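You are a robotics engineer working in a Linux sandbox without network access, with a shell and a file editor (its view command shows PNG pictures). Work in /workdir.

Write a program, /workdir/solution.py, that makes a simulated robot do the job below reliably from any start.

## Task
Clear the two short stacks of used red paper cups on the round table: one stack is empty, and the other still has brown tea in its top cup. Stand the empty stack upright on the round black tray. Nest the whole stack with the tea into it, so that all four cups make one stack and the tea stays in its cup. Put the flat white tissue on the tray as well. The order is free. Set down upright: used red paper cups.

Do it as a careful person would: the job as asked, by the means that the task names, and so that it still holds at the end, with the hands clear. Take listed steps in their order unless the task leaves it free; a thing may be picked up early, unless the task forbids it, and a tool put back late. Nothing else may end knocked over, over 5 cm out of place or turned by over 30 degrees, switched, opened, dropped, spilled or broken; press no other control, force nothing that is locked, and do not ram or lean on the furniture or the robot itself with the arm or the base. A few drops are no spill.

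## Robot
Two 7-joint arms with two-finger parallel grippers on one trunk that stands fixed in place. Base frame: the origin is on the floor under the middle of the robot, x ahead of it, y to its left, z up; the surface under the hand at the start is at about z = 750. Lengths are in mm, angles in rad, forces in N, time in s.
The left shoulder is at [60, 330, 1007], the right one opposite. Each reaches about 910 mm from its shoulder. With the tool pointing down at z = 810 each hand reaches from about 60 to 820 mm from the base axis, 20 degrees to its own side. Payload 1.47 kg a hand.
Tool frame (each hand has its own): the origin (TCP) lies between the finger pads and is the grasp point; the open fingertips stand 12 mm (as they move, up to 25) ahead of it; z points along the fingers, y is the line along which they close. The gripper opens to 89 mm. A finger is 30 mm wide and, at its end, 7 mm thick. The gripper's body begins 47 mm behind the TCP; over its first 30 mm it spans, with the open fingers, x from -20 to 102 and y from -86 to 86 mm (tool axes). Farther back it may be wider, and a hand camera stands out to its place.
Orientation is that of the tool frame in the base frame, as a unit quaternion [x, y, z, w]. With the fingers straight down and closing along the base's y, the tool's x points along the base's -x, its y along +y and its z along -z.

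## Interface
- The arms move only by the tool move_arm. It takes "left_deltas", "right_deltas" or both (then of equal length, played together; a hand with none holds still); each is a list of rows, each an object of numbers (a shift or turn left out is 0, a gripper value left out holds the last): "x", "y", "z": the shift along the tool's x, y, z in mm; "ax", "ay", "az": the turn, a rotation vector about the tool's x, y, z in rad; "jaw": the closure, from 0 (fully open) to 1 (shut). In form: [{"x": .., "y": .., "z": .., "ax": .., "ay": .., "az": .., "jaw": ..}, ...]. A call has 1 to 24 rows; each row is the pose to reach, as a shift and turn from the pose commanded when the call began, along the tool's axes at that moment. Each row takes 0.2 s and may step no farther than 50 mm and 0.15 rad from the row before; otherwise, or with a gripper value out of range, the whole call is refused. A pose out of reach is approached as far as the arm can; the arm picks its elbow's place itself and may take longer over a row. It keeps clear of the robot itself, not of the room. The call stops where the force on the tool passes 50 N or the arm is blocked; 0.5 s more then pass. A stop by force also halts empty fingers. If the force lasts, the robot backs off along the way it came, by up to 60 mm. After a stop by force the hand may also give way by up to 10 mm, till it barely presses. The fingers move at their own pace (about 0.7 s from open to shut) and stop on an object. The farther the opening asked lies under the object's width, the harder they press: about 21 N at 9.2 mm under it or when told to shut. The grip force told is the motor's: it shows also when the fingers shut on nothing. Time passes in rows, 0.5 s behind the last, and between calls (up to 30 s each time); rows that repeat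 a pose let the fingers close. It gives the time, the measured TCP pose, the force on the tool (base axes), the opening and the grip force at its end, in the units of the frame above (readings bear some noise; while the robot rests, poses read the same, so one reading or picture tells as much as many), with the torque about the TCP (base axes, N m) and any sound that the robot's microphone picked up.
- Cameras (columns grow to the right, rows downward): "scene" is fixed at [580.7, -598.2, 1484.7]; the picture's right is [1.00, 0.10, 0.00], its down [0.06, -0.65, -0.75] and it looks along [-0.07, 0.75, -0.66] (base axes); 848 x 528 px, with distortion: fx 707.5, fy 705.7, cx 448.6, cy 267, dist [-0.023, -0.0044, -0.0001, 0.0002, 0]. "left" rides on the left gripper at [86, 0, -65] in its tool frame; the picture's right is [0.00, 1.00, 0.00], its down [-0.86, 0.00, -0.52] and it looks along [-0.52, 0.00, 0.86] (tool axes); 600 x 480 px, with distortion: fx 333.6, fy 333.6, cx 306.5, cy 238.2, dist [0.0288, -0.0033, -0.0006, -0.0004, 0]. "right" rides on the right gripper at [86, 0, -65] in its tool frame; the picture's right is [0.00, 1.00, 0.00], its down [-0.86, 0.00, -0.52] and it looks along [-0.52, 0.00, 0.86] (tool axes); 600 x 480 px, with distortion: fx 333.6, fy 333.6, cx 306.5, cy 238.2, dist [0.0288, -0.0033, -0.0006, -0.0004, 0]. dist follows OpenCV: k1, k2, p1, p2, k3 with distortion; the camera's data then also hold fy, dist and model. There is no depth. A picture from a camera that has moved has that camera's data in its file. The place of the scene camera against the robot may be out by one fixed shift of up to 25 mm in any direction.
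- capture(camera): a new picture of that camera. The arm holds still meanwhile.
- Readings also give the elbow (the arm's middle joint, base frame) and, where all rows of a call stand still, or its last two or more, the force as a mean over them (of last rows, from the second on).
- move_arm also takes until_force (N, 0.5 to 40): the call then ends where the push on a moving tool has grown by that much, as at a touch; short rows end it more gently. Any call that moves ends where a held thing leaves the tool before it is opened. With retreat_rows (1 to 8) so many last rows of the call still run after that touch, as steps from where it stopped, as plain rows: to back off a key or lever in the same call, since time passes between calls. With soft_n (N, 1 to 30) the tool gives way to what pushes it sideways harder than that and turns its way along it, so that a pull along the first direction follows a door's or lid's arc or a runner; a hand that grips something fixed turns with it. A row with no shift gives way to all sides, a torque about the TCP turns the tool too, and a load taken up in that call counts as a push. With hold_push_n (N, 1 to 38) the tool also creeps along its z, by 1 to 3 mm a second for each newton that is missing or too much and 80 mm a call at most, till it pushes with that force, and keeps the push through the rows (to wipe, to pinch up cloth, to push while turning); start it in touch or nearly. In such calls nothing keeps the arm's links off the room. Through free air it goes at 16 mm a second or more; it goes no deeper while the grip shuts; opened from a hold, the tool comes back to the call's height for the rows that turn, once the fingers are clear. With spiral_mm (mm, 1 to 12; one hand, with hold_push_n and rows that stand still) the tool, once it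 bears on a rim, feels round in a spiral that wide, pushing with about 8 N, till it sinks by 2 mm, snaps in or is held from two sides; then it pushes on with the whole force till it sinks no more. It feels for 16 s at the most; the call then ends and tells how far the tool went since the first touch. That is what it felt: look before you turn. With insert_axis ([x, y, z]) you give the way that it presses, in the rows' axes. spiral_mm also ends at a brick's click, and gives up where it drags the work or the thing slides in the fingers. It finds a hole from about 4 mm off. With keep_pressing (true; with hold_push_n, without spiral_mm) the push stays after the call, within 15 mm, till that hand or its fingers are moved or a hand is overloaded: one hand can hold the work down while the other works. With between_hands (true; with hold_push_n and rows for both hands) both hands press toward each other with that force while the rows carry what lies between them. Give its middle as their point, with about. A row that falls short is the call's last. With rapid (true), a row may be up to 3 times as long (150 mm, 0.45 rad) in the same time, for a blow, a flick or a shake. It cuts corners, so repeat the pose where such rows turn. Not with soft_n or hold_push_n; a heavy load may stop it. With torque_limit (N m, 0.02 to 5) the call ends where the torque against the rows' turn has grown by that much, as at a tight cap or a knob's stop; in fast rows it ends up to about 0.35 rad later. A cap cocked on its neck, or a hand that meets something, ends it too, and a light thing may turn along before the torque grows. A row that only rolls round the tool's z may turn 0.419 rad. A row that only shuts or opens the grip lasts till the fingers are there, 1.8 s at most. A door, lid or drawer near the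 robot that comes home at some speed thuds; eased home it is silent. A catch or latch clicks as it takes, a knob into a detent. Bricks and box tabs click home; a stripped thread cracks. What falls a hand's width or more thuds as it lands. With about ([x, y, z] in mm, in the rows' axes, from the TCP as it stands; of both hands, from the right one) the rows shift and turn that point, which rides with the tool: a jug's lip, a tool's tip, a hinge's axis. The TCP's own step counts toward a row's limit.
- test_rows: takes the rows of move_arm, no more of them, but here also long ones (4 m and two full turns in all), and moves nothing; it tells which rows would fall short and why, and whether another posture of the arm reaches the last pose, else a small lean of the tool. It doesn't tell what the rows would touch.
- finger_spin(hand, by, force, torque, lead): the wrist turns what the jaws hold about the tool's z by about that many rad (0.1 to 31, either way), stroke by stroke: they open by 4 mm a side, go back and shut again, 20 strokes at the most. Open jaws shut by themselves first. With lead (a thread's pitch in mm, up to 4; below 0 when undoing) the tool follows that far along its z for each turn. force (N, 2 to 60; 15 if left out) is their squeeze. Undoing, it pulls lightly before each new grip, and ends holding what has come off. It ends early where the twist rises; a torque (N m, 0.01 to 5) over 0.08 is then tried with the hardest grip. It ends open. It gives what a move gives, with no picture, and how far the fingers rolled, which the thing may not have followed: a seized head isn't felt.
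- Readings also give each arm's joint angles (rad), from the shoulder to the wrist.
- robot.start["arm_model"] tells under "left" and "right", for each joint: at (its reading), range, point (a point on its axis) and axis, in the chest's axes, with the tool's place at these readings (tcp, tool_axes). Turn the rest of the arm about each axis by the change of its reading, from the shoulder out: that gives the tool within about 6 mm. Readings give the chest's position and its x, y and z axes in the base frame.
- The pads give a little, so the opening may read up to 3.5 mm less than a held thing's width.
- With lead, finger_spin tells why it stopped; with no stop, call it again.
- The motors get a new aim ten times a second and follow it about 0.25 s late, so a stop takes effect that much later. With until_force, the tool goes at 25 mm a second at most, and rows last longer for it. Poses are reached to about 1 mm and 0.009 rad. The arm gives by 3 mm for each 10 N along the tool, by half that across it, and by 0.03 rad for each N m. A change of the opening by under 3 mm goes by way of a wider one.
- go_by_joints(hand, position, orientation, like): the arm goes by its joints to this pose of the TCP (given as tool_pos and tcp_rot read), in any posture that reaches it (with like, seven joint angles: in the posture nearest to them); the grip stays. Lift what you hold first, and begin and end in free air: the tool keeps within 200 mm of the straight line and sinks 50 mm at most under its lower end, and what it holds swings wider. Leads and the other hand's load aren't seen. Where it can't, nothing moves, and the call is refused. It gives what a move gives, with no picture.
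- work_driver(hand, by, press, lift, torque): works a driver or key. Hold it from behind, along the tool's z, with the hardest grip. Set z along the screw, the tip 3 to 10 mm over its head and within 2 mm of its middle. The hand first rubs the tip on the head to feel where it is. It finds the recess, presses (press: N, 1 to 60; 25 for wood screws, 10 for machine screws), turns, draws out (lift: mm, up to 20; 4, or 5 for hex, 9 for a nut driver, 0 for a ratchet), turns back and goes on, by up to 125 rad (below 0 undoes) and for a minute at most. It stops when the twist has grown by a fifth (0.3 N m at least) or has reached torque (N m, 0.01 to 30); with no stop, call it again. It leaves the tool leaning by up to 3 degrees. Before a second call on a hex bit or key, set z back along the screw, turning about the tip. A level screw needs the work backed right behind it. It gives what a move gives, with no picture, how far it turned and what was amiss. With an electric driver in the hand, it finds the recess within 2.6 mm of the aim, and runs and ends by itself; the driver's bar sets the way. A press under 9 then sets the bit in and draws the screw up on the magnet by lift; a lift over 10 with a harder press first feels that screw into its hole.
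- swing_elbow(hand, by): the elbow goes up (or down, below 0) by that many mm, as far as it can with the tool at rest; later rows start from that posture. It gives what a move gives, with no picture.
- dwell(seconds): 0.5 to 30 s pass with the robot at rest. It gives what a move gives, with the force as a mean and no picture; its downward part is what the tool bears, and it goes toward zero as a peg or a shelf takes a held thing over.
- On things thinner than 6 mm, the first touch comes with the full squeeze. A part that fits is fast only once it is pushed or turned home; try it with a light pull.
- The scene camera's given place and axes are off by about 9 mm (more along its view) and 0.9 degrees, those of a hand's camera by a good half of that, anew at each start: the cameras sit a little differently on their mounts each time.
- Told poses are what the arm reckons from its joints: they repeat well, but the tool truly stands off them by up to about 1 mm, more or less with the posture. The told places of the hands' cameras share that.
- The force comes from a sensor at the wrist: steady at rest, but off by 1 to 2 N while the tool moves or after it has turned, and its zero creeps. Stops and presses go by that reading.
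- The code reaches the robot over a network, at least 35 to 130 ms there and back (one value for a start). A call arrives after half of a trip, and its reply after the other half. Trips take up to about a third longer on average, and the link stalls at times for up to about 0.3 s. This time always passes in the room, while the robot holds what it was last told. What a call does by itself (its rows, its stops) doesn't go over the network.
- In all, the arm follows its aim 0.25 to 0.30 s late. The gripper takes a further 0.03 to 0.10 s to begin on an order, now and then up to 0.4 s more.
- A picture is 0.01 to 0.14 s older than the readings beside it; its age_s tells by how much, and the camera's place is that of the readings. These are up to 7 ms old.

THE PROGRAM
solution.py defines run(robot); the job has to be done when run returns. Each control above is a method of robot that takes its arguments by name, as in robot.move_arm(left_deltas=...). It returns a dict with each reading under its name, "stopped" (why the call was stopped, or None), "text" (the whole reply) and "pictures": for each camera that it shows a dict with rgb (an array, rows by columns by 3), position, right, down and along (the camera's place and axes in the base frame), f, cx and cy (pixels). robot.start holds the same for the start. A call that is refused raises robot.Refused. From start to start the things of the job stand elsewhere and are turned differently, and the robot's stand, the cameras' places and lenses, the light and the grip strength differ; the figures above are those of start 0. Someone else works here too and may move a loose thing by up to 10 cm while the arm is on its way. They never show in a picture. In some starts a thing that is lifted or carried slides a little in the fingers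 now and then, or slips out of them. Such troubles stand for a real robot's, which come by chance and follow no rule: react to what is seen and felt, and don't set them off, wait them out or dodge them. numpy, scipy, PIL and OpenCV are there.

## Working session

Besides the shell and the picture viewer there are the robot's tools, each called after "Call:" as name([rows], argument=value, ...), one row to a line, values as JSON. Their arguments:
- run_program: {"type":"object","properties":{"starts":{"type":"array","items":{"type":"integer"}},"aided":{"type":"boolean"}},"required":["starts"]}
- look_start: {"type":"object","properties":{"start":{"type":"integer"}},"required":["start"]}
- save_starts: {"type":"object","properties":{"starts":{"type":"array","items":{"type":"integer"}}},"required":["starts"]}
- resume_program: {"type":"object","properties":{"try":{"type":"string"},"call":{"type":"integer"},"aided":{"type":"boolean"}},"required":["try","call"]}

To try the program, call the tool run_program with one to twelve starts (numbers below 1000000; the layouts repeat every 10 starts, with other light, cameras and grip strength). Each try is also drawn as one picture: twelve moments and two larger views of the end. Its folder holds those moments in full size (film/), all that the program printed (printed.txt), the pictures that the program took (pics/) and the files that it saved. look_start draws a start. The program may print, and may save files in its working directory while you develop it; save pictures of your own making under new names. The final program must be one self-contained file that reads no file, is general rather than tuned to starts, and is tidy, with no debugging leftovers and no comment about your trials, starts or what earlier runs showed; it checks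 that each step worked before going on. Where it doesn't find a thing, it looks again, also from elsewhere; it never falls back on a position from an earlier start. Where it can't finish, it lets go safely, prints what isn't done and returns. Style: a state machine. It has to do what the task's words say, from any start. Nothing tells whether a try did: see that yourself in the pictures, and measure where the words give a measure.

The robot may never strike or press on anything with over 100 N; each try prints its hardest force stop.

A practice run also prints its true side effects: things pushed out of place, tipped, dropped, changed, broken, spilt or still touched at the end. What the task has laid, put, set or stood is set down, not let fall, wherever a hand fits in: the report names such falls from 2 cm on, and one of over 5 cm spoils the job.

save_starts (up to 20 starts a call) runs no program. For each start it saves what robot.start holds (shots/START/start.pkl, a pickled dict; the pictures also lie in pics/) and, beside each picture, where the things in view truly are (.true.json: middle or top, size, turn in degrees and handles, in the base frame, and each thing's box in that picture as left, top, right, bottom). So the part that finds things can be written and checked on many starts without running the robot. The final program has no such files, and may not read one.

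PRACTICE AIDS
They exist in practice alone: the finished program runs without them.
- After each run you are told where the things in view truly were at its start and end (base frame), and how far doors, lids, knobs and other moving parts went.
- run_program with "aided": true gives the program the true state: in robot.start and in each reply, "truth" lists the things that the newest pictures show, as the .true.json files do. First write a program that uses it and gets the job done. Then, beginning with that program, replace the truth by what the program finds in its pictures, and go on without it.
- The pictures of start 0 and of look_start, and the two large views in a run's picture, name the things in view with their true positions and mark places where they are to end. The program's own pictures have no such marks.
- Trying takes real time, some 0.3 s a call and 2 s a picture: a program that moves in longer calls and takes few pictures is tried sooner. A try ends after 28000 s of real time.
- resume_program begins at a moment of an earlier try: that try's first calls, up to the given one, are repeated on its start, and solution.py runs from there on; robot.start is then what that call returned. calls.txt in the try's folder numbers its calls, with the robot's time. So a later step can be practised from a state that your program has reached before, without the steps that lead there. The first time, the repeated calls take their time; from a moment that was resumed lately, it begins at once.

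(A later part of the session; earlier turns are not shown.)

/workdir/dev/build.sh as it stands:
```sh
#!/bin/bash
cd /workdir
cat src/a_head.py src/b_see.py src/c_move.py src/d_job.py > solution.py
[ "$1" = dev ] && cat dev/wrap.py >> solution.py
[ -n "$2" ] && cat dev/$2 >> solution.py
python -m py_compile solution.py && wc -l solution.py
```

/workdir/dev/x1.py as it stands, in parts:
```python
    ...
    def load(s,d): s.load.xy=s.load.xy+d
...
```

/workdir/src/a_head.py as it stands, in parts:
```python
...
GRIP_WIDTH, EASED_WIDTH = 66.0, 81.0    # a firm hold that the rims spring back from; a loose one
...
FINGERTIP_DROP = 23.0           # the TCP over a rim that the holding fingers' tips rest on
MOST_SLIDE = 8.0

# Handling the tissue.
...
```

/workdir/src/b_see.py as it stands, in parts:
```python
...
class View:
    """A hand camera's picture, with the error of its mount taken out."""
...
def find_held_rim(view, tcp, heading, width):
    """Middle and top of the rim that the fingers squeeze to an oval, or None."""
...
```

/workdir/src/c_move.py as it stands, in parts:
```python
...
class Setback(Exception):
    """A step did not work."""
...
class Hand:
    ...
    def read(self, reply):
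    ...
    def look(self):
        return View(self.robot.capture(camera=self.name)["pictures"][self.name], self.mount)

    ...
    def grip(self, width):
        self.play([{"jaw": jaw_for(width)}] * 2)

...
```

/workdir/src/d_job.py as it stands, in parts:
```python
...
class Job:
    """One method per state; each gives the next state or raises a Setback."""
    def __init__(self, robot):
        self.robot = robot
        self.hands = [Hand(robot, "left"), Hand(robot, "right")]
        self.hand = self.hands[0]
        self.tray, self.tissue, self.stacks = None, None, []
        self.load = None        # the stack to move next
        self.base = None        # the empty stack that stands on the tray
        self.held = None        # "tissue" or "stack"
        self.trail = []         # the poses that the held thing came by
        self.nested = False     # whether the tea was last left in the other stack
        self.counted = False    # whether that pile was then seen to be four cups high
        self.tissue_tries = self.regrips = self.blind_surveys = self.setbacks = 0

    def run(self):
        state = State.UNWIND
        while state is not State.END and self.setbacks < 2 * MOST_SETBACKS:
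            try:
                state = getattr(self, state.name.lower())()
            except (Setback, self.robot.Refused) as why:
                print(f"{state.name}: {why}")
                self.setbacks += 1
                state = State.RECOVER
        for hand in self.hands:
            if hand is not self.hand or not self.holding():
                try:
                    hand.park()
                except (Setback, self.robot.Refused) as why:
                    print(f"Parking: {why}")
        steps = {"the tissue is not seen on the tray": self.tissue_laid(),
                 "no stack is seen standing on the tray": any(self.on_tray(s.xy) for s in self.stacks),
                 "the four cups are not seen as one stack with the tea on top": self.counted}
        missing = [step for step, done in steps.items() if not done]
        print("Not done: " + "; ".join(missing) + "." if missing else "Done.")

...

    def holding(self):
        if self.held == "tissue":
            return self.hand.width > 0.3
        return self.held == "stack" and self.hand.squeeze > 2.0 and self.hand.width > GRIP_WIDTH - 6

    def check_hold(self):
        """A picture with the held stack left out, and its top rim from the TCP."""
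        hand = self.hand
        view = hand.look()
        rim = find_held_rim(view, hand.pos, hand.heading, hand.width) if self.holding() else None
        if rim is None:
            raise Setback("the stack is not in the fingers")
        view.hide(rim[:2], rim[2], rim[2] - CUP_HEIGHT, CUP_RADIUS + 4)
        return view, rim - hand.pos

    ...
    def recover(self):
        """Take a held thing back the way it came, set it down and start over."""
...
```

Call:
resume_program(try="029_start500", call=45, aided=true)

```text
start 500: the program crashed; ended at 90 s after 1 calls; force stops 0; side effects: cup r is still touched; cup a is still touched; picture: runs/030_start500/film.png
truly, at the start (base frame, mm): used paper cup middle [420.0, -46.0, 804.0], turned 15.0 degrees; round tray middle [753.0, 113.0, 762.0], turned -6.0 degrees; used paper cup middle [413.0, 52.0, 804.0], turned 120.0 degrees; cup a top [420.0, -46.0, 764.0], turned -90.0 degrees; used tissue middle [365.0, 246.0, 750.0], its own corners [[270.0, 341.0, 750.0], [270.0, 151.0, 750.0], [460.0, 151.0, 750.0], [460.0, 341.0, 750.0]], 100% lying open; lipstick-stained paper cup middle [420.0, -46.0, 811.0], turned -90.0 degrees; paper cup of cold tea middle [413.0, 52.0, 811.0], turned -90.0 degrees
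truly, at the end (base frame, mm): used paper cup middle [418.0, -46.0, 845.0], turned 16.0 degrees; round tray middle [753.0, 113.0, 762.0], turned -6.0 degrees; used paper cup middle [413.0, 52.0, 804.0], turned 120.0 degrees; cup a top [418.0, -46.0, 806.0], turned -89.0 degrees; used tissue middle [804.0, 105.0, 767.0], its own corners [[745.0, 104.0, 759.0], [802.0, 20.0, 757.0], [849.0, 62.0, 754.0], [884.0, 162.0, 766.0]], 38% lying open; lipstick-stained paper cup middle [418.0, -46.0, 853.0], turned -89.0 degrees; paper cup of cold tea middle [413.0, 52.0, 811.0], turned -90.0 degrees
89.8 [418.2, -46.0, 885.3] w 73.9 f 1.0 [-0.1, 0.0, -0.1] None
time: 89.8
left_tool_pos: [330.9, 399.9, 1098.9]
left_tcp_rot: [0.972, -0.087, 0.218, 0.018]
left_ft_force: [0.4, -0.2, -0.1]
left_torque: [0.03, 0.03, 0.02]
left_grip_width: 88.4
left_gripper_force: 0.0
left_joint angles: [0.354, -1.175, -0.414, 2.541, -0.361, 1.292, -0.056]
left_elbow: [-169.1, 437.1, 1165.1]
right_tool_pos: [418.2, -46.0, 885.3]
right_tcp_rot: [0.708, 0.673, 0.157, -0.149]
right_ft_force: [-0.1, 0.0, -0.1]
right_torque: [-0.03, -0.01, 0.0]
right_grip_width: 73.9
right_gripper_force: 1.0
right_joint angles: [1.197, -0.063, -0.625, 2.442, 0.606, 0.574, -1.436]
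right_elbow: [96.9, -318.8, 1302.0]
right joints allow a turn about the tool's z of: [4.538, -1.571]
chest position: [0.1, -0.2, 1007.1]
chest axes: [[1.0, 0.0, 0.0], [0.0, 1.0, 0.0], [0.0, 0.0, 1.0]]
    {'name': 'used paper cup', 'size': [83.0, 83.0, 108.0], 'tilt': 0}
    {'name': 'round tray', 'size': [350.0, 350.0, 24.0], 'tilt': 0}
    {'name': 'used paper cup', 'size': [83.0, 83.0, 108.0], 'tilt': 0}
    {'name': 'cup a', 'top': [418.0, -45.0, 805.0], 'size': [38.0, 38.0]}
    {'name': 'used tissue'}
    {'name': 'lipstick-stained paper cup', 'size': [83.0, 83.0, 108.0], 'tilt': 0}
    {'name': 'paper cup of cold tea', 'size': [83.0, 83.0, 108.0], 'tilt': 0}
Traceback (most recent call last):
  File "solution.py", line 8, in run
    show(robot.capture(camera="scene"))
    ~~~~^^^^^^^^^^^^^^^^^^^^^^^^^^^^^^^
  File "solution.py", line 2, in show
    print(r["time"], r["right_tool_pos"], "w", r["right_grip_width"], "f", r["right_gripper_force"], r["right_ft_force"], r.get("stopped"))
          ~^^^^^^^^
KeyError: 'time'
```

```bash
cd /workdir && cat > solution.py <<'EOF'
def show(r):
    tr = r.get("truth") or []
    if isinstance(tr, dict): tr = tr["things"]
    print(r["time"], r["right_tool_pos"], "w", r["right_grip_width"], "f", r["right_gripper_force"], r["right_ft_force"], r.get("stopped"),
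          [(t["name"][:4], t.get("centre"), t.get("tilt")) for t in tr if "cup" in t["name"] and t.get("centre") and t["centre"][1] < 0])
def run(robot):
    show(robot.start)
    for _ in range(5):
        show(robot.dwell(seconds=0.5))
EOF
```

```text
(no output)
```

Call:
resume_program(try="029_start500", call=45, aided=true)

```text
start 500: the program ran to its end; ended at 95 s after 5 calls; force stops 0; side effects: cup r is still touched; cup a is still touched; picture: runs/031_start500/film.png
truly, at the start (base frame, mm): used paper cup middle [420.0, -46.0, 804.0], turned 15.0 degrees; round tray middle [753.0, 113.0, 762.0], turned -6.0 degrees; used paper cup middle [413.0, 52.0, 804.0], turned 120.0 degrees; cup a top [420.0, -46.0, 764.0], turned -90.0 degrees; used tissue middle [365.0, 246.0, 750.0], its own corners [[270.0, 341.0, 750.0], [270.0, 151.0, 750.0], [460.0, 151.0, 750.0], [460.0, 341.0, 750.0]], 100% lying open; lipstick-stained paper cup middle [420.0, -46.0, 811.0], turned -90.0 degrees; paper cup of cold tea middle [413.0, 52.0, 811.0], turned -90.0 degrees
truly, at the end (base frame, mm): used paper cup middle [418.0, -45.0, 844.0], turned 16.0 degrees; round tray middle [753.0, 113.0, 762.0], turned -6.0 degrees; used paper cup middle [413.0, 52.0, 804.0], turned 120.0 degrees; cup a top [418.0, -45.0, 804.0], turned -89.0 degrees; used tissue middle [804.0, 105.0, 767.0], its own corners [[745.0, 104.0, 759.0], [802.0, 20.0, 757.0], [849.0, 62.0, 754.0], [884.0, 162.0, 766.0]], 38% lying open; lipstick-stained paper cup middle [418.0, -45.0, 851.0], turned -89.0 degrees; paper cup of cold tea middle [413.0, 52.0, 811.0], turned -90.0 degrees
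89.8 [418.2, -46.0, 885.3] w 73.9 f 1.0 [-0.1, 0.0, -0.1] None [('used', [418.0, -45.0, 845.0], 0), ('lips', [418.0, -45.0, 852.0], 0)]
90.9 [418.2, -46.3, 885.2] w 69.3 f 10.1 [-0.1, 0.0, -0.4] None [('used', [418.0, -45.0, 844.0], 0), ('lips', [418.0, -45.0, 851.0], 0)]
92.0 [418.2, -46.3, 885.2] w 69.3 f 9.5 [-0.2, 0.1, -0.4] None [('used', [418.0, -45.0, 844.0], 0), ('lips', [418.0, -45.0, 851.0], 0)]
93.1 [418.2, -46.3, 885.2] w 69.3 f 9.4 [0.1, 0.1, -0.3] None [('used', [418.0, -45.0, 844.0], 0), ('lips', [418.0, -45.0, 851.0], 0)]
94.2 [418.2, -46.3, 885.2] w 68.9 f 9.7 [-0.2, 0.1, -0.4] None [('used', [418.0, -45.0, 844.0], 0), ('lips', [418.0, -45.0, 851.0], 0)]
95.3 [418.2, -46.3, 885.2] w 68.9 f 8.3 [-0.1, 0.2, -0.3] None [('used', [418.0, -45.0, 844.0], 0), ('lips', [418.0, -45.0, 851.0], 0)]
```

Call:
resume_program(try="029_start500", call=44, aided=true)

```text
start 500: the program ran to its end; ended at 94 s after 5 calls; force stops 0; side effects: cup r is still touched; cup a is still touched; picture: runs/032_start500/film.png
truly, at the start (base frame, mm): used paper cup middle [420.0, -46.0, 804.0], turned 15.0 degrees; round tray middle [753.0, 113.0, 762.0], turned -6.0 degrees; used paper cup middle [413.0, 52.0, 804.0], turned 120.0 degrees; cup a top [420.0, -46.0, 764.0], turned -90.0 degrees; used tissue middle [365.0, 246.0, 750.0], its own corners [[270.0, 341.0, 750.0], [270.0, 151.0, 750.0], [460.0, 151.0, 750.0], [460.0, 341.0, 750.0]], 100% lying open; lipstick-stained paper cup middle [420.0, -46.0, 811.0], turned -90.0 degrees; paper cup of cold tea middle [413.0, 52.0, 811.0], turned -90.0 degrees
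truly, at the end (base frame, mm): used paper cup middle [419.0, -44.0, 804.0], turned 16.0 degrees; round tray middle [753.0, 113.0, 762.0], turned -6.0 degrees; used paper cup middle [413.0, 52.0, 804.0], turned 120.0 degrees; cup a top [419.0, -45.0, 764.0], turned -89.0 degrees; used tissue middle [804.0, 105.0, 767.0], its own corners [[745.0, 104.0, 759.0], [802.0, 20.0, 757.0], [849.0, 62.0, 754.0], [884.0, 162.0, 766.0]], 38% lying open; lipstick-stained paper cup middle [419.0, -44.0, 811.0], turned -89.0 degrees; paper cup of cold tea middle [413.0, 52.0, 811.0], turned -90.0 degrees
88.3 [419.1, -45.6, 844.4] w 71.6 f 14.7 [-0.8, -1.2, 5.0] None [('used', [419.0, -45.0, 804.0], 0), ('lips', [419.0, -45.0, 811.0], 0)]
89.4 [419.5, -45.5, 844.9] w 69.5 f 10.2 [-1.2, -0.8, 5.4] None [('used', [419.0, -45.0, 804.0], 0), ('lips', [419.0, -45.0, 811.0], 0)]
90.5 [419.6, -45.5, 844.9] w 69.5 f 10.9 [-1.1, -0.6, 5.2] None [('used', [419.0, -45.0, 804.0], 0), ('lips', [419.0, -45.0, 811.0], 0)]
91.6 [419.6, -45.5, 844.7] w 69.5 f 10.0 [-0.9, -0.4, 5.0] None [('used', [419.0, -45.0, 804.0], 0), ('lips', [419.0, -44.0, 811.0], 0)]
92.8 [419.6, -45.5, 844.7] w 69.5 f 10.9 [-0.7, -0.3, 4.8] None [('used', [419.0, -44.0, 804.0], 0), ('lips', [419.0, -44.0, 811.0], 0)]
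93.9 [419.7, -45.5, 844.7] w 69.5 f 10.4 [-0.7, -0.5, 4.9] None [('used', [419.0, -44.0, 804.0], 0), ('lips', [419.0, -44.0, 811.0], 0)]
```

```bash
cd /workdir && cp -r src src_v2 && python - <<'EOF'
import re
p='src/d_job.py'; s=open(p).read()
old=s[s.index('    def holding(self):'):s.index('    def check_hold(self):')]
new='''    def holding(self):
        """Whether the thing is felt between the fingers; a slack grip on a stack is taken up first."""
        hand = self.hand
        if self.held != "stack":
            return self.held == "tissue" and hand.width > 0.3
        if hand.squeeze < LEAST_SQUEEZE:
            hand.grip(GRIP_WIDTH)
        return hand.width > GRIP_WIDTH + 2 or (hand.width > GRIP_WIDTH - 6 and hand.squeeze > LEAST_SQUEEZE)

'''
s=s.replace(old,new)
old=s[s.index('        hand = self.hand\n        view = hand.look()\n        rim = find_held_rim'):s.index('        if rim is None:\n            raise Setback("the stack is not in the fingers")')]
new='''        hand = self.hand
        felt, view = self.holding(), hand.look()
        rim = find_held_rim(view, hand.pos, hand.heading, hand.width) if felt else None
'''
s=s.replace(old,new)
s=s.replace('if hand is not self.hand or not self.holding():','if hand is not self.hand or self.held is None:')
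open(p,'w').write(s)
p='src/a_head.py'; s=open(p).read()
s=s.replace('MOST_SLIDE = 8.0\n','LEAST_SQUEEZE, MOST_SLIDE = 2.0, 8.0\n')
open(p,'w').write(s)
EOF
diff -r src_v2 src; ls dev; cat dev/x3.py | head -60; cat dev/sum.py; grep -h " w " runs/028_*/log.txt | awk '{for(i=1;i<=NF;i++) if($i=="w" && $(i+1)>60 && $(i+1)<79) print $(i+1), $(i+2)}' | sort -n | tr '\n' ';' | cut -c1-1500
```

```text
diff -r src_v2/a_head.py src/a_head.py
57c57
< MOST_SLIDE = 8.0
---
> LEAST_SQUEEZE, MOST_SLIDE = 2.0, 8.0
diff -r src_v2/d_job.py src/d_job.py
58c58
<             if hand is not self.hand or not self.holding():
---
>             if hand is not self.hand or self.held is None:
197,199c197,203
<         if self.held == "tissue":
<             return self.hand.width > 0.3
<         return self.held == "stack" and self.hand.squeeze > 2.0 and self.hand.width > GRIP_WIDTH - 6
---
>         """Whether the thing is felt between the fingers; a slack grip on a stack is taken up first."""
>         hand = self.hand
>         if self.held != "stack":
>             return self.held == "tissue" and hand.width > 0.3
>         if hand.squeeze < LEAST_SQUEEZE:
>             hand.grip(GRIP_WIDTH)
>         return hand.width > GRIP_WIDTH + 2 or (hand.width > GRIP_WIDTH - 6 and hand.squeeze > LEAST_SQUEEZE)
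204,205c208,209
<         view = hand.look()
<         rim = find_held_rim(view, hand.pos, hand.heading, hand.width) if self.holding() else None
---
>         felt, view = self.holding(), hand.look()
>         rim = find_held_rim(view, hand.pos, hand.heading, hand.width) if felt else None
build.sh
e1.py
e2.py
e3.py
e4.py
e5.py
e6.py
e7.py
f.sh
kin.py
lib0.py
load.py
plan.py
sheet.py
slips.py
sum.py
t1.py
t2.py
t3.py
t4.py
t5.py
t6.py
t7.py
t8.py
t9.py
vs.py
wrap.py
x1.py
x2.py
x3.py
x4.py
x5.py
# ---- drills: swapped hands / tissue laid over the tray's edge
_run=run
def run(robot):
    key=int(round(abs(robot.start['pictures']['scene']['position'][0])*10))
    rng=np.random.default_rng(key)
    MODE=_MODE
    if 'swap' in MODE:
        def hand_for(self,source,goal,goal_reach):
            def cost(hand):
                beyond=(max(0,gap(hand.shoulder,source)-UPRIGHT_REACH)+max(0,gap(hand.shoulder,goal)-goal_reach))
                in_way=sum(hand.side*(stack.xy[1]-source[1])>20 for stack in self.stacks)
                return beyond, not hand.calibrated, -in_way
            return min(self.hands,key=cost)
        Job.hand_for=hand_for
    if 'edge' in MODE:
        f=Job.tissue_spot;ang=rng.uniform(0,6.28);r=rng.uniform(130,175)
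        def g(s):
            if s.tissue_tries==1:
                _say('  drill edge',np.degrees(ang),r);return s.tray+r*unit(ang)
            return f(s)
        Job.tissue_spot=g
    if 'late' in MODE:
        ns=Job.next_step
        def next_step(s):
            if len(s.stacks)>1:
                keep=s.tissue_tries;s.tissue_tries=99;r=ns(s);s.tissue_tries=keep;return r
            return ns(s)
        Job.next_step=next_step
    _run(robot)
import sys,re,glob,os
for d in sys.argv[1:]:
    L=open(d+'/log.txt').read().splitlines();o=[]
    for l in L:
        if re.match(r'^[A-Z_]+$',l): o.append({'UNWIND':'U','SURVEY':'S','PICK_TISSUE':'pt','LAY_TISSUE':'lt','CARRY_TISSUE':'ct','CALIBRATE':'cal','PICK_STACK':'P','STAND_STACK':'ST','NEST_STACK':'NE','CHECK_PILE':'CH','RECOVER':'R'}.get(l,l))
        elif l.startswith('!!'): o.append('['+re.sub(r'Setback\(.|stopped in | \(.*hand\)|; the comm.*|.\)$','',l[3:])+']')
        elif 'look' in l: o[-1]+='.'
        elif 'find_held_rim' in l: o[-1]+=re.sub(r'[. ]+',' ',l.split('rim')[1]).replace('[ ','[').replace(' ]',']').strip()
    print(os.path.basename(d),' '.join(o))
69.2 11.0;69.2 11.0;69.2 11.6;69.2 11.7;69.2 11.9;69.2 11.9;69.2 12.0;69.2 8.6;69.2 8.7;69.2 8.8;69.2 8.9;69.2 8.9;69.2 8.9;69.2 9.0;69.2 9.1;69.2 9.3;69.2 9.3;69.2 9.3;69.2 9.3;69.2 9.4;69.2 9.4;69.2 9.5;69.2 9.5;69.2 9.5;69.2 9.6;69.2 9.6;69.2 9.6;69.2 9.7;69.2 9.7;69.2 9.8;69.2 9.8;69.2 9.9;69.2 9.9;69.5 8.0;69.5 8.2;69.5 8.3;69.5 8.4;69.5 8.6;69.5 9.4;69.7 10.7;69.7 10.7;69.7 10.8;69.7 11.1;69.7 11.1;69.7 11.1;69.7 11.1;69.7 11.2;69.7 11.2;69.7 11.2;69.7 11.3;69.7 11.3;69.7 11.3;69.7 11.5;69.7 11.5;69.7 11.5;69.7 11.5;69.7 11.5;69.7 11.7;69.7 11.8;69.7 11.8;69.7 12.0;69.7 12.0;70.0 10.2;70.0 10.2;70.0 10.3;70.0 10.3;70.0 10.3;70.0 10.3;70.0 10.4;70.0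 10.4;70.0 10.4;70.0 10.5;70.0 10.5;70.0 10.5;70.0 10.5;70.0 10.6;70.0 10.7;70.0 10.8;70.0 12.8;70.4 11.4;71.2 15.0;71.6 14.6;71.7 16.7;72.0 15.8;72.0 15.8;72.0 16.0;72.0 16.0;72.0 16.2;72.1 16.6;75.3 8.5;
```

```bash
cd /workdir && python - <<'EOF'
p='src/d_job.py'; s=open(p).read()
s=s.replace('return hand.width > GRIP_WIDTH + 2 or (hand.width > GRIP_WIDTH - 6 and hand.squeeze > LEAST_SQUEEZE)','return hand.squeeze > LEAST_SQUEEZE or hand.width > GRIP_WIDTH + 2')
open(p,'w').write(s)
EOF
cat > dev/x6.py <<'EOF'
# ---- drill: from a moment with a slack grip
def run(robot):
    job=Job(robot); job.hand=job.hands[1]; job.held='stack'
    print('start',job.hand.width,job.hand.squeeze)
    view,held=job.check_hold(); print('held',held,job.hand.width,job.hand.squeeze)
    job.hand.grip(GRIP_WIDTH); print('again',job.hand.width,job.hand.squeeze, job.check_hold()[1])
    print(job.recover())
    job.hand.grip(GRIP_WIDTH); job.held='stack'; print('empty',job.hand.width,job.hand.squeeze,job.holding(),job.hand.width,job.hand.squeeze)
    h=job.hands[0]; h.grip(GRIP_WIDTH); print('empty left',h.width,h.squeeze)
    print(open('log.txt').read())
EOF
dev/build.sh dev x6.py; cat dev/slips.py
```

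```text
1026 solution.py
import sys,re,glob
for d in sys.argv[1:]:
    L=open(d+'/log.txt').read().split('\n');out=[];prev=None;pp={}
    for l in L:
        m=re.match(r'(\w*) (left|right) t ([\d.]+) \[([^\]]*)\].* w ([\d.-]+) ([\d.-]+) stop (.*)',l)
        if not m: continue
        tcp=[float(v) for v in m[4].split(',')]
        th=[(a,[int(v) for v in b.split(',')],c) for a,b,c in re.findall(r'(\w+)\[([-\d, ]+)\](/\d+)?',m[7])]
        near=[(a,[round(b[i]-tcp[i]) for i in range(3)],c) for a,b,c in th if a in('low','lip','pap') and abs(b[0]-tcp[0])+abs(b[1]-tcp[1])<40]
        for a,b,c in th:
            if a!='low':
                if a in pp and m[1] in('above','near','down','') and sum(abs(x-y) for x,y in zip(b,pp[a]))>4 or a in('rou','tis') and a in pp and sum(abs(x-y) for x,y in zip(b,pp[a]))>4: out.append('MOVED %s %s->%s at %s'%(a,pp[a],b,m[1]))
                pp[a]=b
        if m[1] in('grip','lift','carry','lower','set'):
            near.sort(key=lambda t:-t[1][2])
            out.append('%s%s:%s%s%s'%(m[1][0],'!' if 'left the' in l else '',near[0][1][2] if near else None,near[0][2] if near else '','(%s,%s)'%(m[5],m[6]) if m[1] in('grip','set') else ''))
    print(d[-8:],' '.join(out))
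```

Call:
resume_program(try="029_start500", call=45, aided=true)

```text
start 500: the program ran to its end; ended at 108 s after 12 calls; force stops 0; side effects: none; picture: runs/033_start500/film.png
truly, at the start (base frame, mm): used paper cup middle [420.0, -46.0, 804.0], turned 15.0 degrees; round tray middle [753.0, 113.0, 762.0], turned -6.0 degrees; used paper cup middle [413.0, 52.0, 804.0], turned 120.0 degrees; cup a top [420.0, -46.0, 764.0], turned -90.0 degrees; used tissue middle [365.0, 246.0, 750.0], its own corners [[270.0, 341.0, 750.0], [270.0, 151.0, 750.0], [460.0, 151.0, 750.0], [460.0, 341.0, 750.0]], 100% lying open; lipstick-stained paper cup middle [420.0, -46.0, 811.0], turned -90.0 degrees; paper cup of cold tea middle [413.0, 52.0, 811.0], turned -90.0 degrees
truly, at the end (base frame, mm): used paper cup middle [418.0, -44.0, 804.0], turned 16.0 degrees; round tray middle [753.0, 113.0, 762.0], turned -6.0 degrees; used paper cup middle [413.0, 52.0, 804.0], turned 120.0 degrees; cup a top [418.0, -44.0, 764.0], turned -89.0 degrees; used tissue middle [804.0, 105.0, 767.0], its own corners [[745.0, 104.0, 759.0], [802.0, 20.0, 757.0], [849.0, 62.0, 754.0], [884.0, 162.0, 766.0]], 38% lying open; lipstick-stained paper cup middle [418.0, -44.0, 811.0], turned -89.0 degrees; paper cup of cold tea middle [413.0, 52.0, 811.0], turned -90.0 degrees
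start 73.9 1.0
held [-4.  0. 19.] 69.3 9.5
again 69.3 9.3 [-4.  0. 18.]
State.UNWIND
empty 66.4 0.0 False 66.4 0.0
empty left 65.5 0.1
   l 89.8 [ 330.9  399.9 1098.9] [-10.2  25.3] w 88.4 0.0 Fz -0.1    low[418,-45,845] tray[753,113,762] low[413,52,804] tis[804,105,767] emp[418,-45,852] tea[413,52,811]
   r 89.8 [418.2 -46.  885.3] [87.1 25. ] w 73.9 1.0 Fz -0.1    low[418,-45,845] tray[753,113,762] low[413,52,804] tis[804,105,767] emp[418,-45,852] tea[413,52,811]
   r 91.4 [418.2 -46.3 885.2] [87. 25.] w 69.3 9.5 Fz -0.4    low[418,-45,844] tray[753,113,762] low[413,52,804] tis[804,105,767] emp[418,-45,851] tea[413,52,811]
   look 1
      find_held_rim [-4.  0. 19.]
   r 93.2 [418.2 -46.3 885.2] [87. 25.] w 69.3 9.3 Fz -0.5    low[418,-45,844] tray[753,113,762] low[413,52,804] tis[804,105,767] emp[418,-45,851] tea[413,52,811]
   look 2
      find_held_rim [-4.  0. 18.]
RECOVER
   r 98.3 [417.9 -45.2 845.2] [87.1 25.1] w 68.9 9.1 Fz 0.4 stopped in row 19 (right hand): touch; the   low[418,-44,804] tray[753,113,762] low[413,52,804] tis[804,105,767] emp[418,-44,811] tea[413,52,811]
   r 99.3 [418.2 -45.  845.2] [87.1 25.1] w 68.9 8.6 Fz 0.7 stopped in row 2 (right hand): touch; the    low[418,-44,804] tray[753,113,762] low[413,52,804] tis[804,105,767] emp[418,-44,811] tea[413,52,811]
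   r 100.5 [418.4 -45.3 845.1] [87.1 25. ] w 81.3 0.3 Fz 0.2    low[418,-44,804] tray[753,113,762] low[413,52,804] tis[804,105,767] emp[418,-44,811] tea[413,52,811]
   r 101.8 [418.4 -45.3 845.1] [87.1 25. ] w 88.4 0.2 Fz 0.3    low[418,-44,804] tray[753,113,762] low[413,52,804] tis[804,105,767] emp[418,-44,811] tea[413,52,811]
   r 103.9 [417.8 -45.6 959.9] [87.1 25.1] w 88.4 0.1 Fz 0.1    low[418,-44,804] tray[753,113,762] low[413,52,804] tis[804,105,767] emp[418,-44,811] tea[413,52,811]
   r 105.1 [417.7 -45.4 959.8] [87.1 25.1] w 66.4 0.0 Fz 0.0    low[418,-44,804] tray[753,113,762] low[413,52,804] tis[804,105,767] emp[418,-44,811] tea[413,52,811]
   r 106.2 [417.8 -45.4 959.8] [87.1 25.1] w 66.4 0.0 Fz 0.2    low[418,-44,804] tray[753,113,762] low[413,52,804] tis[804,105,767] emp[418,-44,811] tea[413,52,811]
   l 108.2 [ 329.8  399.9 1098.9] [-10.2  25.3] w 65.5 0.1 Fz -0.3    low[418,-44,804] tray[753,113,762] low[413,52,804] tis[804,105,767] emp[418,-44,811] tea[413,52,811]
```

```bash
cd /workdir && dev/build.sh && tail -n 3 solution.py && awk 'length>115' solution.py | wc -l && cp solution.py final_v3.py
```

```text
969 solution.py

def run(robot):
    Job(robot).run()
0
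```

Call:
run_program(starts=[512,513,514,515,516,517,518,519,520,521,522,523], aided=false)

```text
start 512: the program ran to its end; ended at 157 s after 82 calls; force stops 0; side effects: none; picture: runs/034_start512/film.png
truly, at the start (base frame, mm): used paper cup middle [420.0, -46.0, 804.0], turned 15.0 degrees; round tray middle [735.0, 112.0, 762.0], turned -167.0 degrees; used paper cup middle [413.0, 52.0, 804.0], turned 120.0 degrees; cup a top [420.0, -46.0, 764.0], turned -90.0 degrees; used tissue middle [365.0, 246.0, 750.0], its own corners [[270.0, 341.0, 750.0], [270.0, 151.0, 750.0], [460.0, 151.0, 750.0], [460.0, 341.0, 750.0]], 100% lying open; lipstick-stained paper cup middle [420.0, -46.0, 811.0], turned -90.0 degrees; paper cup of cold tea middle [413.0, 52.0, 811.0], turned -90.0 degrees
truly, at the end (base frame, mm): used paper cup middle [655.0, 61.0, 808.0], turned -40.0 degrees; round tray middle [735.0, 112.0, 762.0], turned -167.0 degrees; used paper cup middle [655.0, 61.0, 822.0], turned 105.0 degrees; cup a top [655.0, 61.0, 768.0], turned -145.0 degrees; used tissue middle [769.0, 142.0, 767.0], its own corners [[733.0, 198.0, 754.0], [735.0, 84.0, 761.0], [850.0, 169.0, 754.0], [857.0, 132.0, 754.0]], 48% lying open
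Done.

start 513: the program ran to its end; ended at 143 s after 82 calls; force stops 0; side effects: none; picture: runs/034_start513/film.png
truly, at the start (base frame, mm): used paper cup middle [420.0, -46.0, 804.0], turned 15.0 degrees; round tray middle [712.0, -4.0, 762.0], turned -113.0 degrees; used paper cup middle [413.0, 52.0, 804.0], turned 120.0 degrees; used tissue middle [365.0, 246.0, 750.0], its own corners [[270.0, 341.0, 750.0], [270.0, 151.0, 750.0], [460.0, 151.0, 750.0], [460.0, 341.0, 750.0]], 100% lying open; paper cup of cold tea middle [413.0, 52.0, 811.0], turned -90.0 degrees; lipstick-stained paper cup middle [420.0, -46.0, 811.0], turned -90.0 degrees
truly, at the end (base frame, mm): used paper cup middle [639.0, 24.0, 808.0], turned -42.0 degrees; round tray middle [712.0, -4.0, 762.0], turned -113.0 degrees; used paper cup middle [639.0, 24.0, 822.0], turned 103.0 degrees; cup a top [639.0, 24.0, 768.0], turned -147.0 degrees; used tissue middle [740.0, -15.0, 770.0], its own corners [[699.0, -23.0, 759.0], [695.0, -88.0, 757.0], [822.0, 29.0, 754.0], [806.0, -59.0, 756.0]], 37% lying open
Done.

start 514: the program ran to its end; ended at 134 s after 84 calls; force stops 0; side effects: none; picture: runs/034_start514/film.png
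truly, at the start (base frame, mm): used paper cup middle [420.0, -46.0, 804.0], turned 15.0 degrees; round tray middle [683.0, 32.0, 762.0], turned -175.0 degrees; used paper cup middle [413.0, 52.0, 804.0], turned 120.0 degrees; cup a top [420.0, -46.0, 764.0], turned -90.0 degrees; used tissue middle [365.0, 246.0, 750.0], its own corners [[270.0, 341.0, 750.0], [270.0, 151.0, 750.0], [460.0, 151.0, 750.0], [460.0, 341.0, 750.0]], 100% lying open; lipstick-stained paper cup middle [420.0, -46.0, 811.0], turned -90.0 degrees; paper cup of cold tea middle [413.0, 52.0, 811.0], turned -90.0 degrees
truly, at the end (base frame, mm): used paper cup middle [603.0, -23.0, 808.0], turned -35.0 degrees; round tray middle [683.0, 32.0, 762.0], turned -175.0 degrees; used paper cup middle [603.0, -23.0, 822.0], turned 99.0 degrees; cup a top [603.0, -23.0, 768.0], turned -140.0 degrees; used tissue middle [714.0, 40.0, 768.0], its own corners [[661.0, 61.0, 771.0], [697.0, -48.0, 754.0], [795.0, 83.0, 754.0], [753.0, 19.0, 761.0]], 39% lying open
Done.

start 515: the program ran to its end; ended at 147 s after 82 calls; force stops 0; side effects: none; picture: runs/034_start515/film.png
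truly, at the start (base frame, mm): used paper cup middle [470.0, -46.0, 804.0], turned 15.0 degrees; round tray middle [777.0, -38.0, 762.0], turned -4.0 degrees; used paper cup middle [463.0, 52.0, 804.0], turned 120.0 degrees; cup a top [470.0, -46.0, 764.0], turned -90.0 degrees; used tissue middle [415.0, 246.0, 750.0], its own corners [[320.0, 341.0, 750.0], [320.0, 151.0, 750.0], [510.0, 151.0, 750.0], [510.0, 341.0, 750.0]], 100% lying open; lipstick-stained paper cup middle [470.0, -46.0, 811.0], turned -90.0 degrees; paper cup of cold tea middle [463.0, 52.0, 811.0], turned -90.0 degrees
truly, at the end (base frame, mm): used paper cup middle [687.0, -59.0, 808.0], turned -46.0 degrees; round tray middle [777.0, -38.0, 762.0], turned -4.0 degrees; used paper cup middle [687.0, -59.0, 822.0], turned 103.0 degrees; cup a top [687.0, -59.0, 768.0], turned -151.0 degrees; used tissue middle [812.0, -17.0, 767.0], its own corners [[770.0, 31.0, 762.0], [745.0, -80.0, 756.0], [893.0, 0.0, 754.0], [836.0, -90.0, 756.0]], 44% lying open
Done.

start 516: the program ran to its end; ended at 142 s after 81 calls; force stops 0; side effects: none; picture: runs/034_start516/film.png
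truly, at the start (base frame, mm): used paper cup middle [420.0, -46.0, 804.0], turned 15.0 degrees; round tray middle [718.0, 67.0, 762.0], turned -102.0 degrees; used paper cup middle [413.0, 52.0, 804.0], turned 120.0 degrees; cup a top [420.0, -46.0, 764.0], turned -90.0 degrees; used tissue middle [365.0, 246.0, 750.0], its own corners [[270.0, 341.0, 750.0], [270.0, 151.0, 750.0], [460.0, 151.0, 750.0], [460.0, 341.0, 750.0]], 100% lying open; lipstick-stained paper cup middle [420.0, -46.0, 811.0], turned -90.0 degrees; paper cup of cold tea middle [413.0, 52.0, 811.0], turned -90.0 degrees
truly, at the end (base frame, mm): used paper cup middle [644.0, 7.0, 808.0], turned -35.0 degrees; round tray middle [718.0, 67.0, 762.0], turned -102.0 degrees; used paper cup middle [644.0, 7.0, 822.0], turned 97.0 degrees; cup a top [644.0, 7.0, 768.0], turned -141.0 degrees; used tissue middle [756.0, 74.0, 766.0], its own corners [[687.0, 76.0, 754.0], [733.0, -7.0, 757.0], [849.0, 82.0, 754.0], [807.0, 109.0, 760.0]], 39% lying open
Done.

start 517: the program ran to its end; ended at 138 s after 82 calls; force stops 0; side effects: none; picture: runs/034_start517/film.png
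truly, at the start (base frame, mm): used paper cup middle [420.0, -46.0, 804.0], turned 15.0 degrees; round tray middle [714.0, 111.0, 762.0], turned -70.0 degrees; used paper cup middle [413.0, 52.0, 804.0], turned 120.0 degrees; cup a top [420.0, -46.0, 764.0], turned -90.0 degrees; used tissue middle [365.0, 246.0, 750.0], its own corners [[270.0, 341.0, 750.0], [270.0, 151.0, 750.0], [460.0, 151.0, 750.0], [460.0, 341.0, 750.0]], 100% lying open; lipstick-stained paper cup middle [420.0, -46.0, 811.0], turned -90.0 degrees; paper cup of cold tea middle [413.0, 52.0, 811.0], turned -90.0 degrees
truly, at the end (base frame, mm): used paper cup middle [646.0, 58.0, 808.0], turned -30.0 degrees; round tray middle [714.0, 111.0, 762.0], turned -70.0 degrees; used paper cup middle [646.0, 57.0, 822.0], turned 105.0 degrees; cup a top [646.0, 57.0, 768.0], turned -135.0 degrees; used tissue middle [754.0, 122.0, 768.0], its own corners [[688.0, 184.0, 766.0], [724.0, 37.0, 763.0], [818.0, 141.0, 757.0], [824.0, 77.0, 755.0]], 45% lying open
Done.

start 518: the program ran to its end; ended at 154 s after 82 calls; force stops 0; side effects: none; picture: runs/034_start518/film.png
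truly, at the start (base frame, mm): used paper cup middle [470.0, 4.0, 804.0], turned 15.0 degrees; round tray middle [762.0, -100.0, 762.0], turned -165.0 degrees; used paper cup middle [463.0, 102.0, 804.0], turned 120.0 degrees; cup a top [470.0, 4.0, 764.0], turned -90.0 degrees; used tissue middle [415.0, 296.0, 750.0], its own corners [[320.0, 391.0, 750.0], [320.0, 201.0, 750.0], [510.0, 201.0, 750.0], [510.0, 391.0, 750.0]], 100% lying open; lipstick-stained paper cup middle [470.0, 4.0, 811.0], turned -90.0 degrees; paper cup of cold tea middle [463.0, 102.0, 811.0], turned -90.0 degrees
truly, at the end (base frame, mm): used paper cup middle [717.0, -37.0, 808.0], turned -49.0 degrees; round tray middle [762.0, -100.0, 762.0], turned -165.0 degrees; used paper cup middle [717.0, -37.0, 822.0], turned 99.0 degrees; cup a top [717.0, -37.0, 768.0], turned -153.0 degrees; used tissue middle [779.0, -121.0, 765.0], its own corners [[745.0, -110.0, 766.0], [749.0, -121.0, 762.0], [842.0, -124.0, 754.0], [842.0, -117.0, 766.0]], 40% lying open
Done.

start 519: the program ran to its end; ended at 150 s after 84 calls; force stops 0; side effects: none; picture: runs/034_start519/film.png
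truly, at the start (base frame, mm): used paper cup middle [420.0, -46.0, 804.0], turned 15.0 degrees; round tray middle [742.0, 54.0, 762.0], turned 175.0 degrees; used paper cup middle [413.0, 52.0, 804.0], turned 120.0 degrees; cup a top [420.0, -46.0, 764.0], turned -90.0 degrees; used tissue middle [365.0, 246.0, 750.0], its own corners [[270.0, 341.0, 750.0], [270.0, 151.0, 750.0], [460.0, 151.0, 750.0], [460.0, 341.0, 750.0]], 100% lying open; lipstick-stained paper cup middle [420.0, -46.0, 811.0], turned -90.0 degrees; paper cup of cold tea middle [413.0, 52.0, 811.0], turned -90.0 degrees
truly, at the end (base frame, mm): used paper cup middle [667.0, -4.0, 808.0], turned -45.0 degrees; round tray middle [742.0, 54.0, 762.0], turned 175.0 degrees; used paper cup middle [667.0, -4.0, 822.0], turned 100.0 degrees; cup a top [667.0, -4.0, 768.0], turned -150.0 degrees; used tissue middle [773.0, 66.0, 768.0], its own corners [[742.0, 106.0, 775.0], [743.0, -18.0, 756.0], [866.0, 54.0, 754.0], [846.0, 138.0, 754.0]], 45% lying open
Done.

start 520: the program ran to its end; ended at 152 s after 81 calls; force stops 0; side effects: none; picture: runs/034_start520/film.png
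truly, at the start (base frame, mm): used paper cup middle [420.0, -46.0, 804.0], turned 15.0 degrees; round tray middle [753.0, 113.0, 762.0], turned -6.0 degrees; used paper cup middle [413.0, 52.0, 804.0], turned 120.0 degrees; cup a top [420.0, -46.0, 764.0], turned -90.0 degrees; used tissue middle [365.0, 246.0, 750.0], its own corners [[270.0, 341.0, 750.0], [270.0, 151.0, 750.0], [460.0, 151.0, 750.0], [460.0, 341.0, 750.0]], 100% lying open; paper cup of cold tea middle [413.0, 52.0, 811.0], turned -90.0 degrees; lipstick-stained paper cup middle [420.0, -46.0, 811.0], turned -90.0 degrees
truly, at the end (base frame, mm): used paper cup middle [701.0, 56.0, 808.0], turned -70.0 degrees; round tray middle [753.0, 113.0, 762.0], turned -6.0 degrees; used paper cup middle [701.0, 56.0, 822.0], turned 89.0 degrees; cup a top [701.0, 56.0, 768.0], turned -174.0 degrees; used tissue middle [768.0, 159.0, 767.0], its own corners [[709.0, 165.0, 777.0], [799.0, 98.0, 755.0], [800.0, 233.0, 755.0], [845.0, 156.0, 757.0]], 33% lying open
Done.

start 521: the program ran to its end; ended at 147 s after 82 calls; force stops 0; side effects: none; picture: runs/034_start521/film.png
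truly, at the start (base frame, mm): used paper cup middle [470.0, -46.0, 804.0], turned 15.0 degrees; round tray middle [776.0, -9.0, 762.0], turned 14.0 degrees; used paper cup middle [463.0, 52.0, 804.0], turned 120.0 degrees; cup a top [470.0, -46.0, 764.0], turned -90.0 degrees; used tissue middle [415.0, 246.0, 750.0], its own corners [[320.0, 341.0, 750.0], [320.0, 151.0, 750.0], [510.0, 151.0, 750.0], [510.0, 341.0, 750.0]], 100% lying open; lipstick-stained paper cup middle [470.0, -46.0, 811.0], turned -90.0 degrees; paper cup of cold tea middle [463.0, 52.0, 811.0], turned -90.0 degrees
truly, at the end (base frame, mm): used paper cup middle [712.0, -34.0, 808.0], turned -45.0 degrees; round tray middle [776.0, -9.0, 762.0], turned 14.0 degrees; used paper cup middle [712.0, -34.0, 822.0], turned 104.0 degrees; cup a top [712.0, -34.0, 768.0], turned -150.0 degrees; used tissue middle [831.0, 24.0, 765.0], its own corners [[784.0, 113.0, 755.0], [842.0, -11.0, 757.0], [919.0, -4.0, 754.0], [876.0, 52.0, 754.0]], 36% lying open
Done.

start 522: the program ran to its end; ended at 146 s after 81 calls; force stops 0; side effects: none; picture: runs/034_start522/film.png
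truly, at the start (base frame, mm): used paper cup middle [420.0, -46.0, 804.0], turned 15.0 degrees; round tray middle [735.0, 112.0, 762.0], turned -167.0 degrees; used paper cup middle [413.0, 52.0, 804.0], turned 120.0 degrees; cup a top [420.0, -46.0, 764.0], turned -90.0 degrees; used tissue middle [365.0, 246.0, 750.0], its own corners [[270.0, 341.0, 750.0], [270.0, 151.0, 750.0], [460.0, 151.0, 750.0], [460.0, 341.0, 750.0]], 100% lying open; lipstick-stained paper cup middle [420.0, -46.0, 811.0], turned -90.0 degrees; paper cup of cold tea middle [413.0, 52.0, 811.0], turned -90.0 degrees
truly, at the end (base frame, mm): used paper cup middle [683.0, 58.0, 808.0], turned -41.0 degrees; round tray middle [735.0, 112.0, 762.0], turned -167.0 degrees; used paper cup middle [683.0, 59.0, 822.0], turned 104.0 degrees; cup a top [683.0, 58.0, 768.0], turned -146.0 degrees; used tissue middle [770.0, 127.0, 766.0], its own corners [[687.0, 166.0, 765.0], [785.0, 97.0, 755.0], [863.0, 119.0, 754.0], [823.0, 133.0, 754.0]], 35% lying open
Done.

start 523: the program ran to its end; ended at 145 s after 82 calls; force stops 0; side effects: none; picture: runs/034_start523/film.png
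truly, at the start (base frame, mm): used paper cup middle [420.0, -46.0, 804.0], turned 15.0 degrees; round tray middle [712.0, -4.0, 762.0], turned -113.0 degrees; used paper cup middle [413.0, 52.0, 804.0], turned 120.0 degrees; cup a top [420.0, -46.0, 764.0], turned -90.0 degrees; used tissue middle [365.0, 246.0, 750.0], its own corners [[270.0, 341.0, 750.0], [270.0, 151.0, 750.0], [460.0, 151.0, 750.0], [460.0, 341.0, 750.0]], 100% lying open; lipstick-stained paper cup middle [420.0, -46.0, 811.0], turned -90.0 degrees; paper cup of cold tea middle [413.0, 52.0, 811.0], turned -90.0 degrees
truly, at the end (base frame, mm): used paper cup middle [673.0, 69.0, 808.0], turned -31.0 degrees; round tray middle [712.0, -4.0, 762.0], turned -113.0 degrees; used paper cup middle [672.0, 69.0, 822.0], turned 105.0 degrees; cup a top [673.0, 69.0, 768.0], turned -136.0 degrees; used tissue middle [739.0, -18.0, 765.0], its own corners [[675.0, 8.0, 761.0], [702.0, -69.0, 765.0], [855.0, -30.0, 754.0], [781.0, -2.0, 764.0]], 48% lying open
Done.
```

```bash
cd /workdir && for s in 513 514 519; do echo $s $(awk '{printf "%s", substr($4,1,1)}' runs/034_start$s/calls.txt); done
cat > dev/held.py <<'EOF'
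# held rim from the saved pictures of clean runs (mount error not removed: compare within one hand and start)
import sys,json,glob,os,numpy as np
from PIL import Image
sys.path.insert(0,'/workdir')
import importlib.util
sp=importlib.util.spec_from_file_location('s','/workdir/final_v3.py');S=importlib.util.module_from_spec(sp);sys.modules['s']=S;sp.loader.exec_module(S)
for d in sys.argv[1:]:
    out=[]
    for f in sorted(glob.glob(d+'/pics/*.json')):
        if 'scene' in f: continue
        j=json.load(open(f)); j['rgb']=np.array(Image.open(f[:-5]+'.png').convert('RGB'))
        if 'position' not in j: continue
        r,dn,al=(np.array(j[k]) for k in('right','down','along'))
        M=np.array([[0,1,0],[-.857,0,-.515],[-.515,0,.857]]).T
        A=np.column_stack([r,dn,al])@M.T
        tcp=np.array(j['position'])-A@[86,0,-65]
        hd=np.arctan2(A[0,1],-A[1,1])
        if j['rgb'][400:460,230:380].min(axis=2).mean()<90: continue
        v=S.View(j,np.zeros(6)); h=S.find_held_rim(v,tcp,hd,69.5)
        if h is not None and abs(np.degrees(np.arctan2(A[2,0],-A[2,2]))-25)<3: out.append('%s z%.0f:%+.0f'%(os.path.basename(f)[:5],tcp[2],h[2]-tcp[2]))
    print(os.path.basename(d),' | '.join(out))
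EOF
python dev/held.py runs/034_*
```

```text
513 ggmcmcmcmcmmmmmmmmcmmmmmcmcmcmmcmcmcmcmmcmcmmmcmcmmmmmmcmcmcmcmmmcmmcmmmmmmmcmcmcm
514 ggmcmcmcmcmmmmmmmmcmmmmmcmcmcmmcmcmcmcmmcmcmmmcmcmmmmmmcmcmcmcmcmmmcmmcmmmmmmmcmcmcm
519 ggmcmcmcmcmmmmmmmmcmmmmmcmcmcmmcmcmcmcmmcmcmmmcmcmmmmmmcmcmcmcmcmmmcmmcmmmmmmmcmcmcm
034_start512 046_r z925:-16 | 048_r z925:-16 | 054_r z901:-9 | 059_r z885:+24 | 063_r z885:+24 | 078_r z900:-9 | 083_r z895:+14 | 087_r z998:+14
034_start513 046_r z925:-16 | 049_r z925:-16 | 055_r z901:-9 | 060_r z885:+22 | 062_r z885:+23 | 078_r z901:-9 | 083_r z894:+13 | 087_r z997:+12
034_start514 046_r z925:-16 | 049_r z924:-16 | 055_r z900:-10 | 060_r z884:+21 | 062_r z884:+21 | 078_r z901:-9 | 080_r z900:-9 | 085_r z894:+10 | 089_r z998:+10
034_start515 046_r z925:-16 | 049_r z925:-16 | 055_r z899:-14 | 060_r z884:+12 | 062_r z884:+12 | 079_r z899:-15 | 083_r z894:+1 | 087_r z997:+1
034_start516 059_r z884:+11 | 062_r z884:+12 | 078_r z900:-15 | 083_r z894:+1 | 087_r z998:+0 | 101_r z979:+26
034_start517 044_r z925:-16 | 047_r z925:-16 | 053_r z900:-13 | 058_r z884:+14 | 061_r z885:+15 | 077_r z900:-14 | 082_r z894:+4 | 086_r z998:+4
034_start518 047_r z924:-16 | 049_r z926:-16 | 055_r z900:-10 | 063_r z884:+21 | 079_r z899:-9 | 083_r z894:+9 | 087_r z999:+9
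034_start519 046_r z925:-16 | 049_r z926:-16 | 055_r z900:-12 | 060_r z885:+19 | 063_r z883:+18 | 079_r z901:-12 | 081_r z900:-10 | 086_r z894:+8 | 089_r z999:+8
034_start520 046_r z925:-16 | 048_r z926:-16 | 054_r z900:-7 | 059_r z885:+22 | 062_r z885:+22 | 078_r z903:-8 | 083_r z894:+13 | 087_r z997:+13
034_start521 045_r z925:-16 | 048_r z925:-13 | 054_r z901:-9 | 059_r z884:+22 | 062_r z883:+22 | 078_r z899:-8 | 083_r z894:+11 | 086_r z999:+11
034_start522 044_r z925:-16 | 047_r z925:-16 | 053_r z900:-6 | 058_r z884:+26 | 060_r z884:+25 | 076_r z902:-6 | 081_r z895:+16 | 085_r z998:+15
034_start523 055_r z901:-9 | 062_r z883:+20 | 078_r z900:-8 | 083_r z894:+10 | 087_r z997:+10
```

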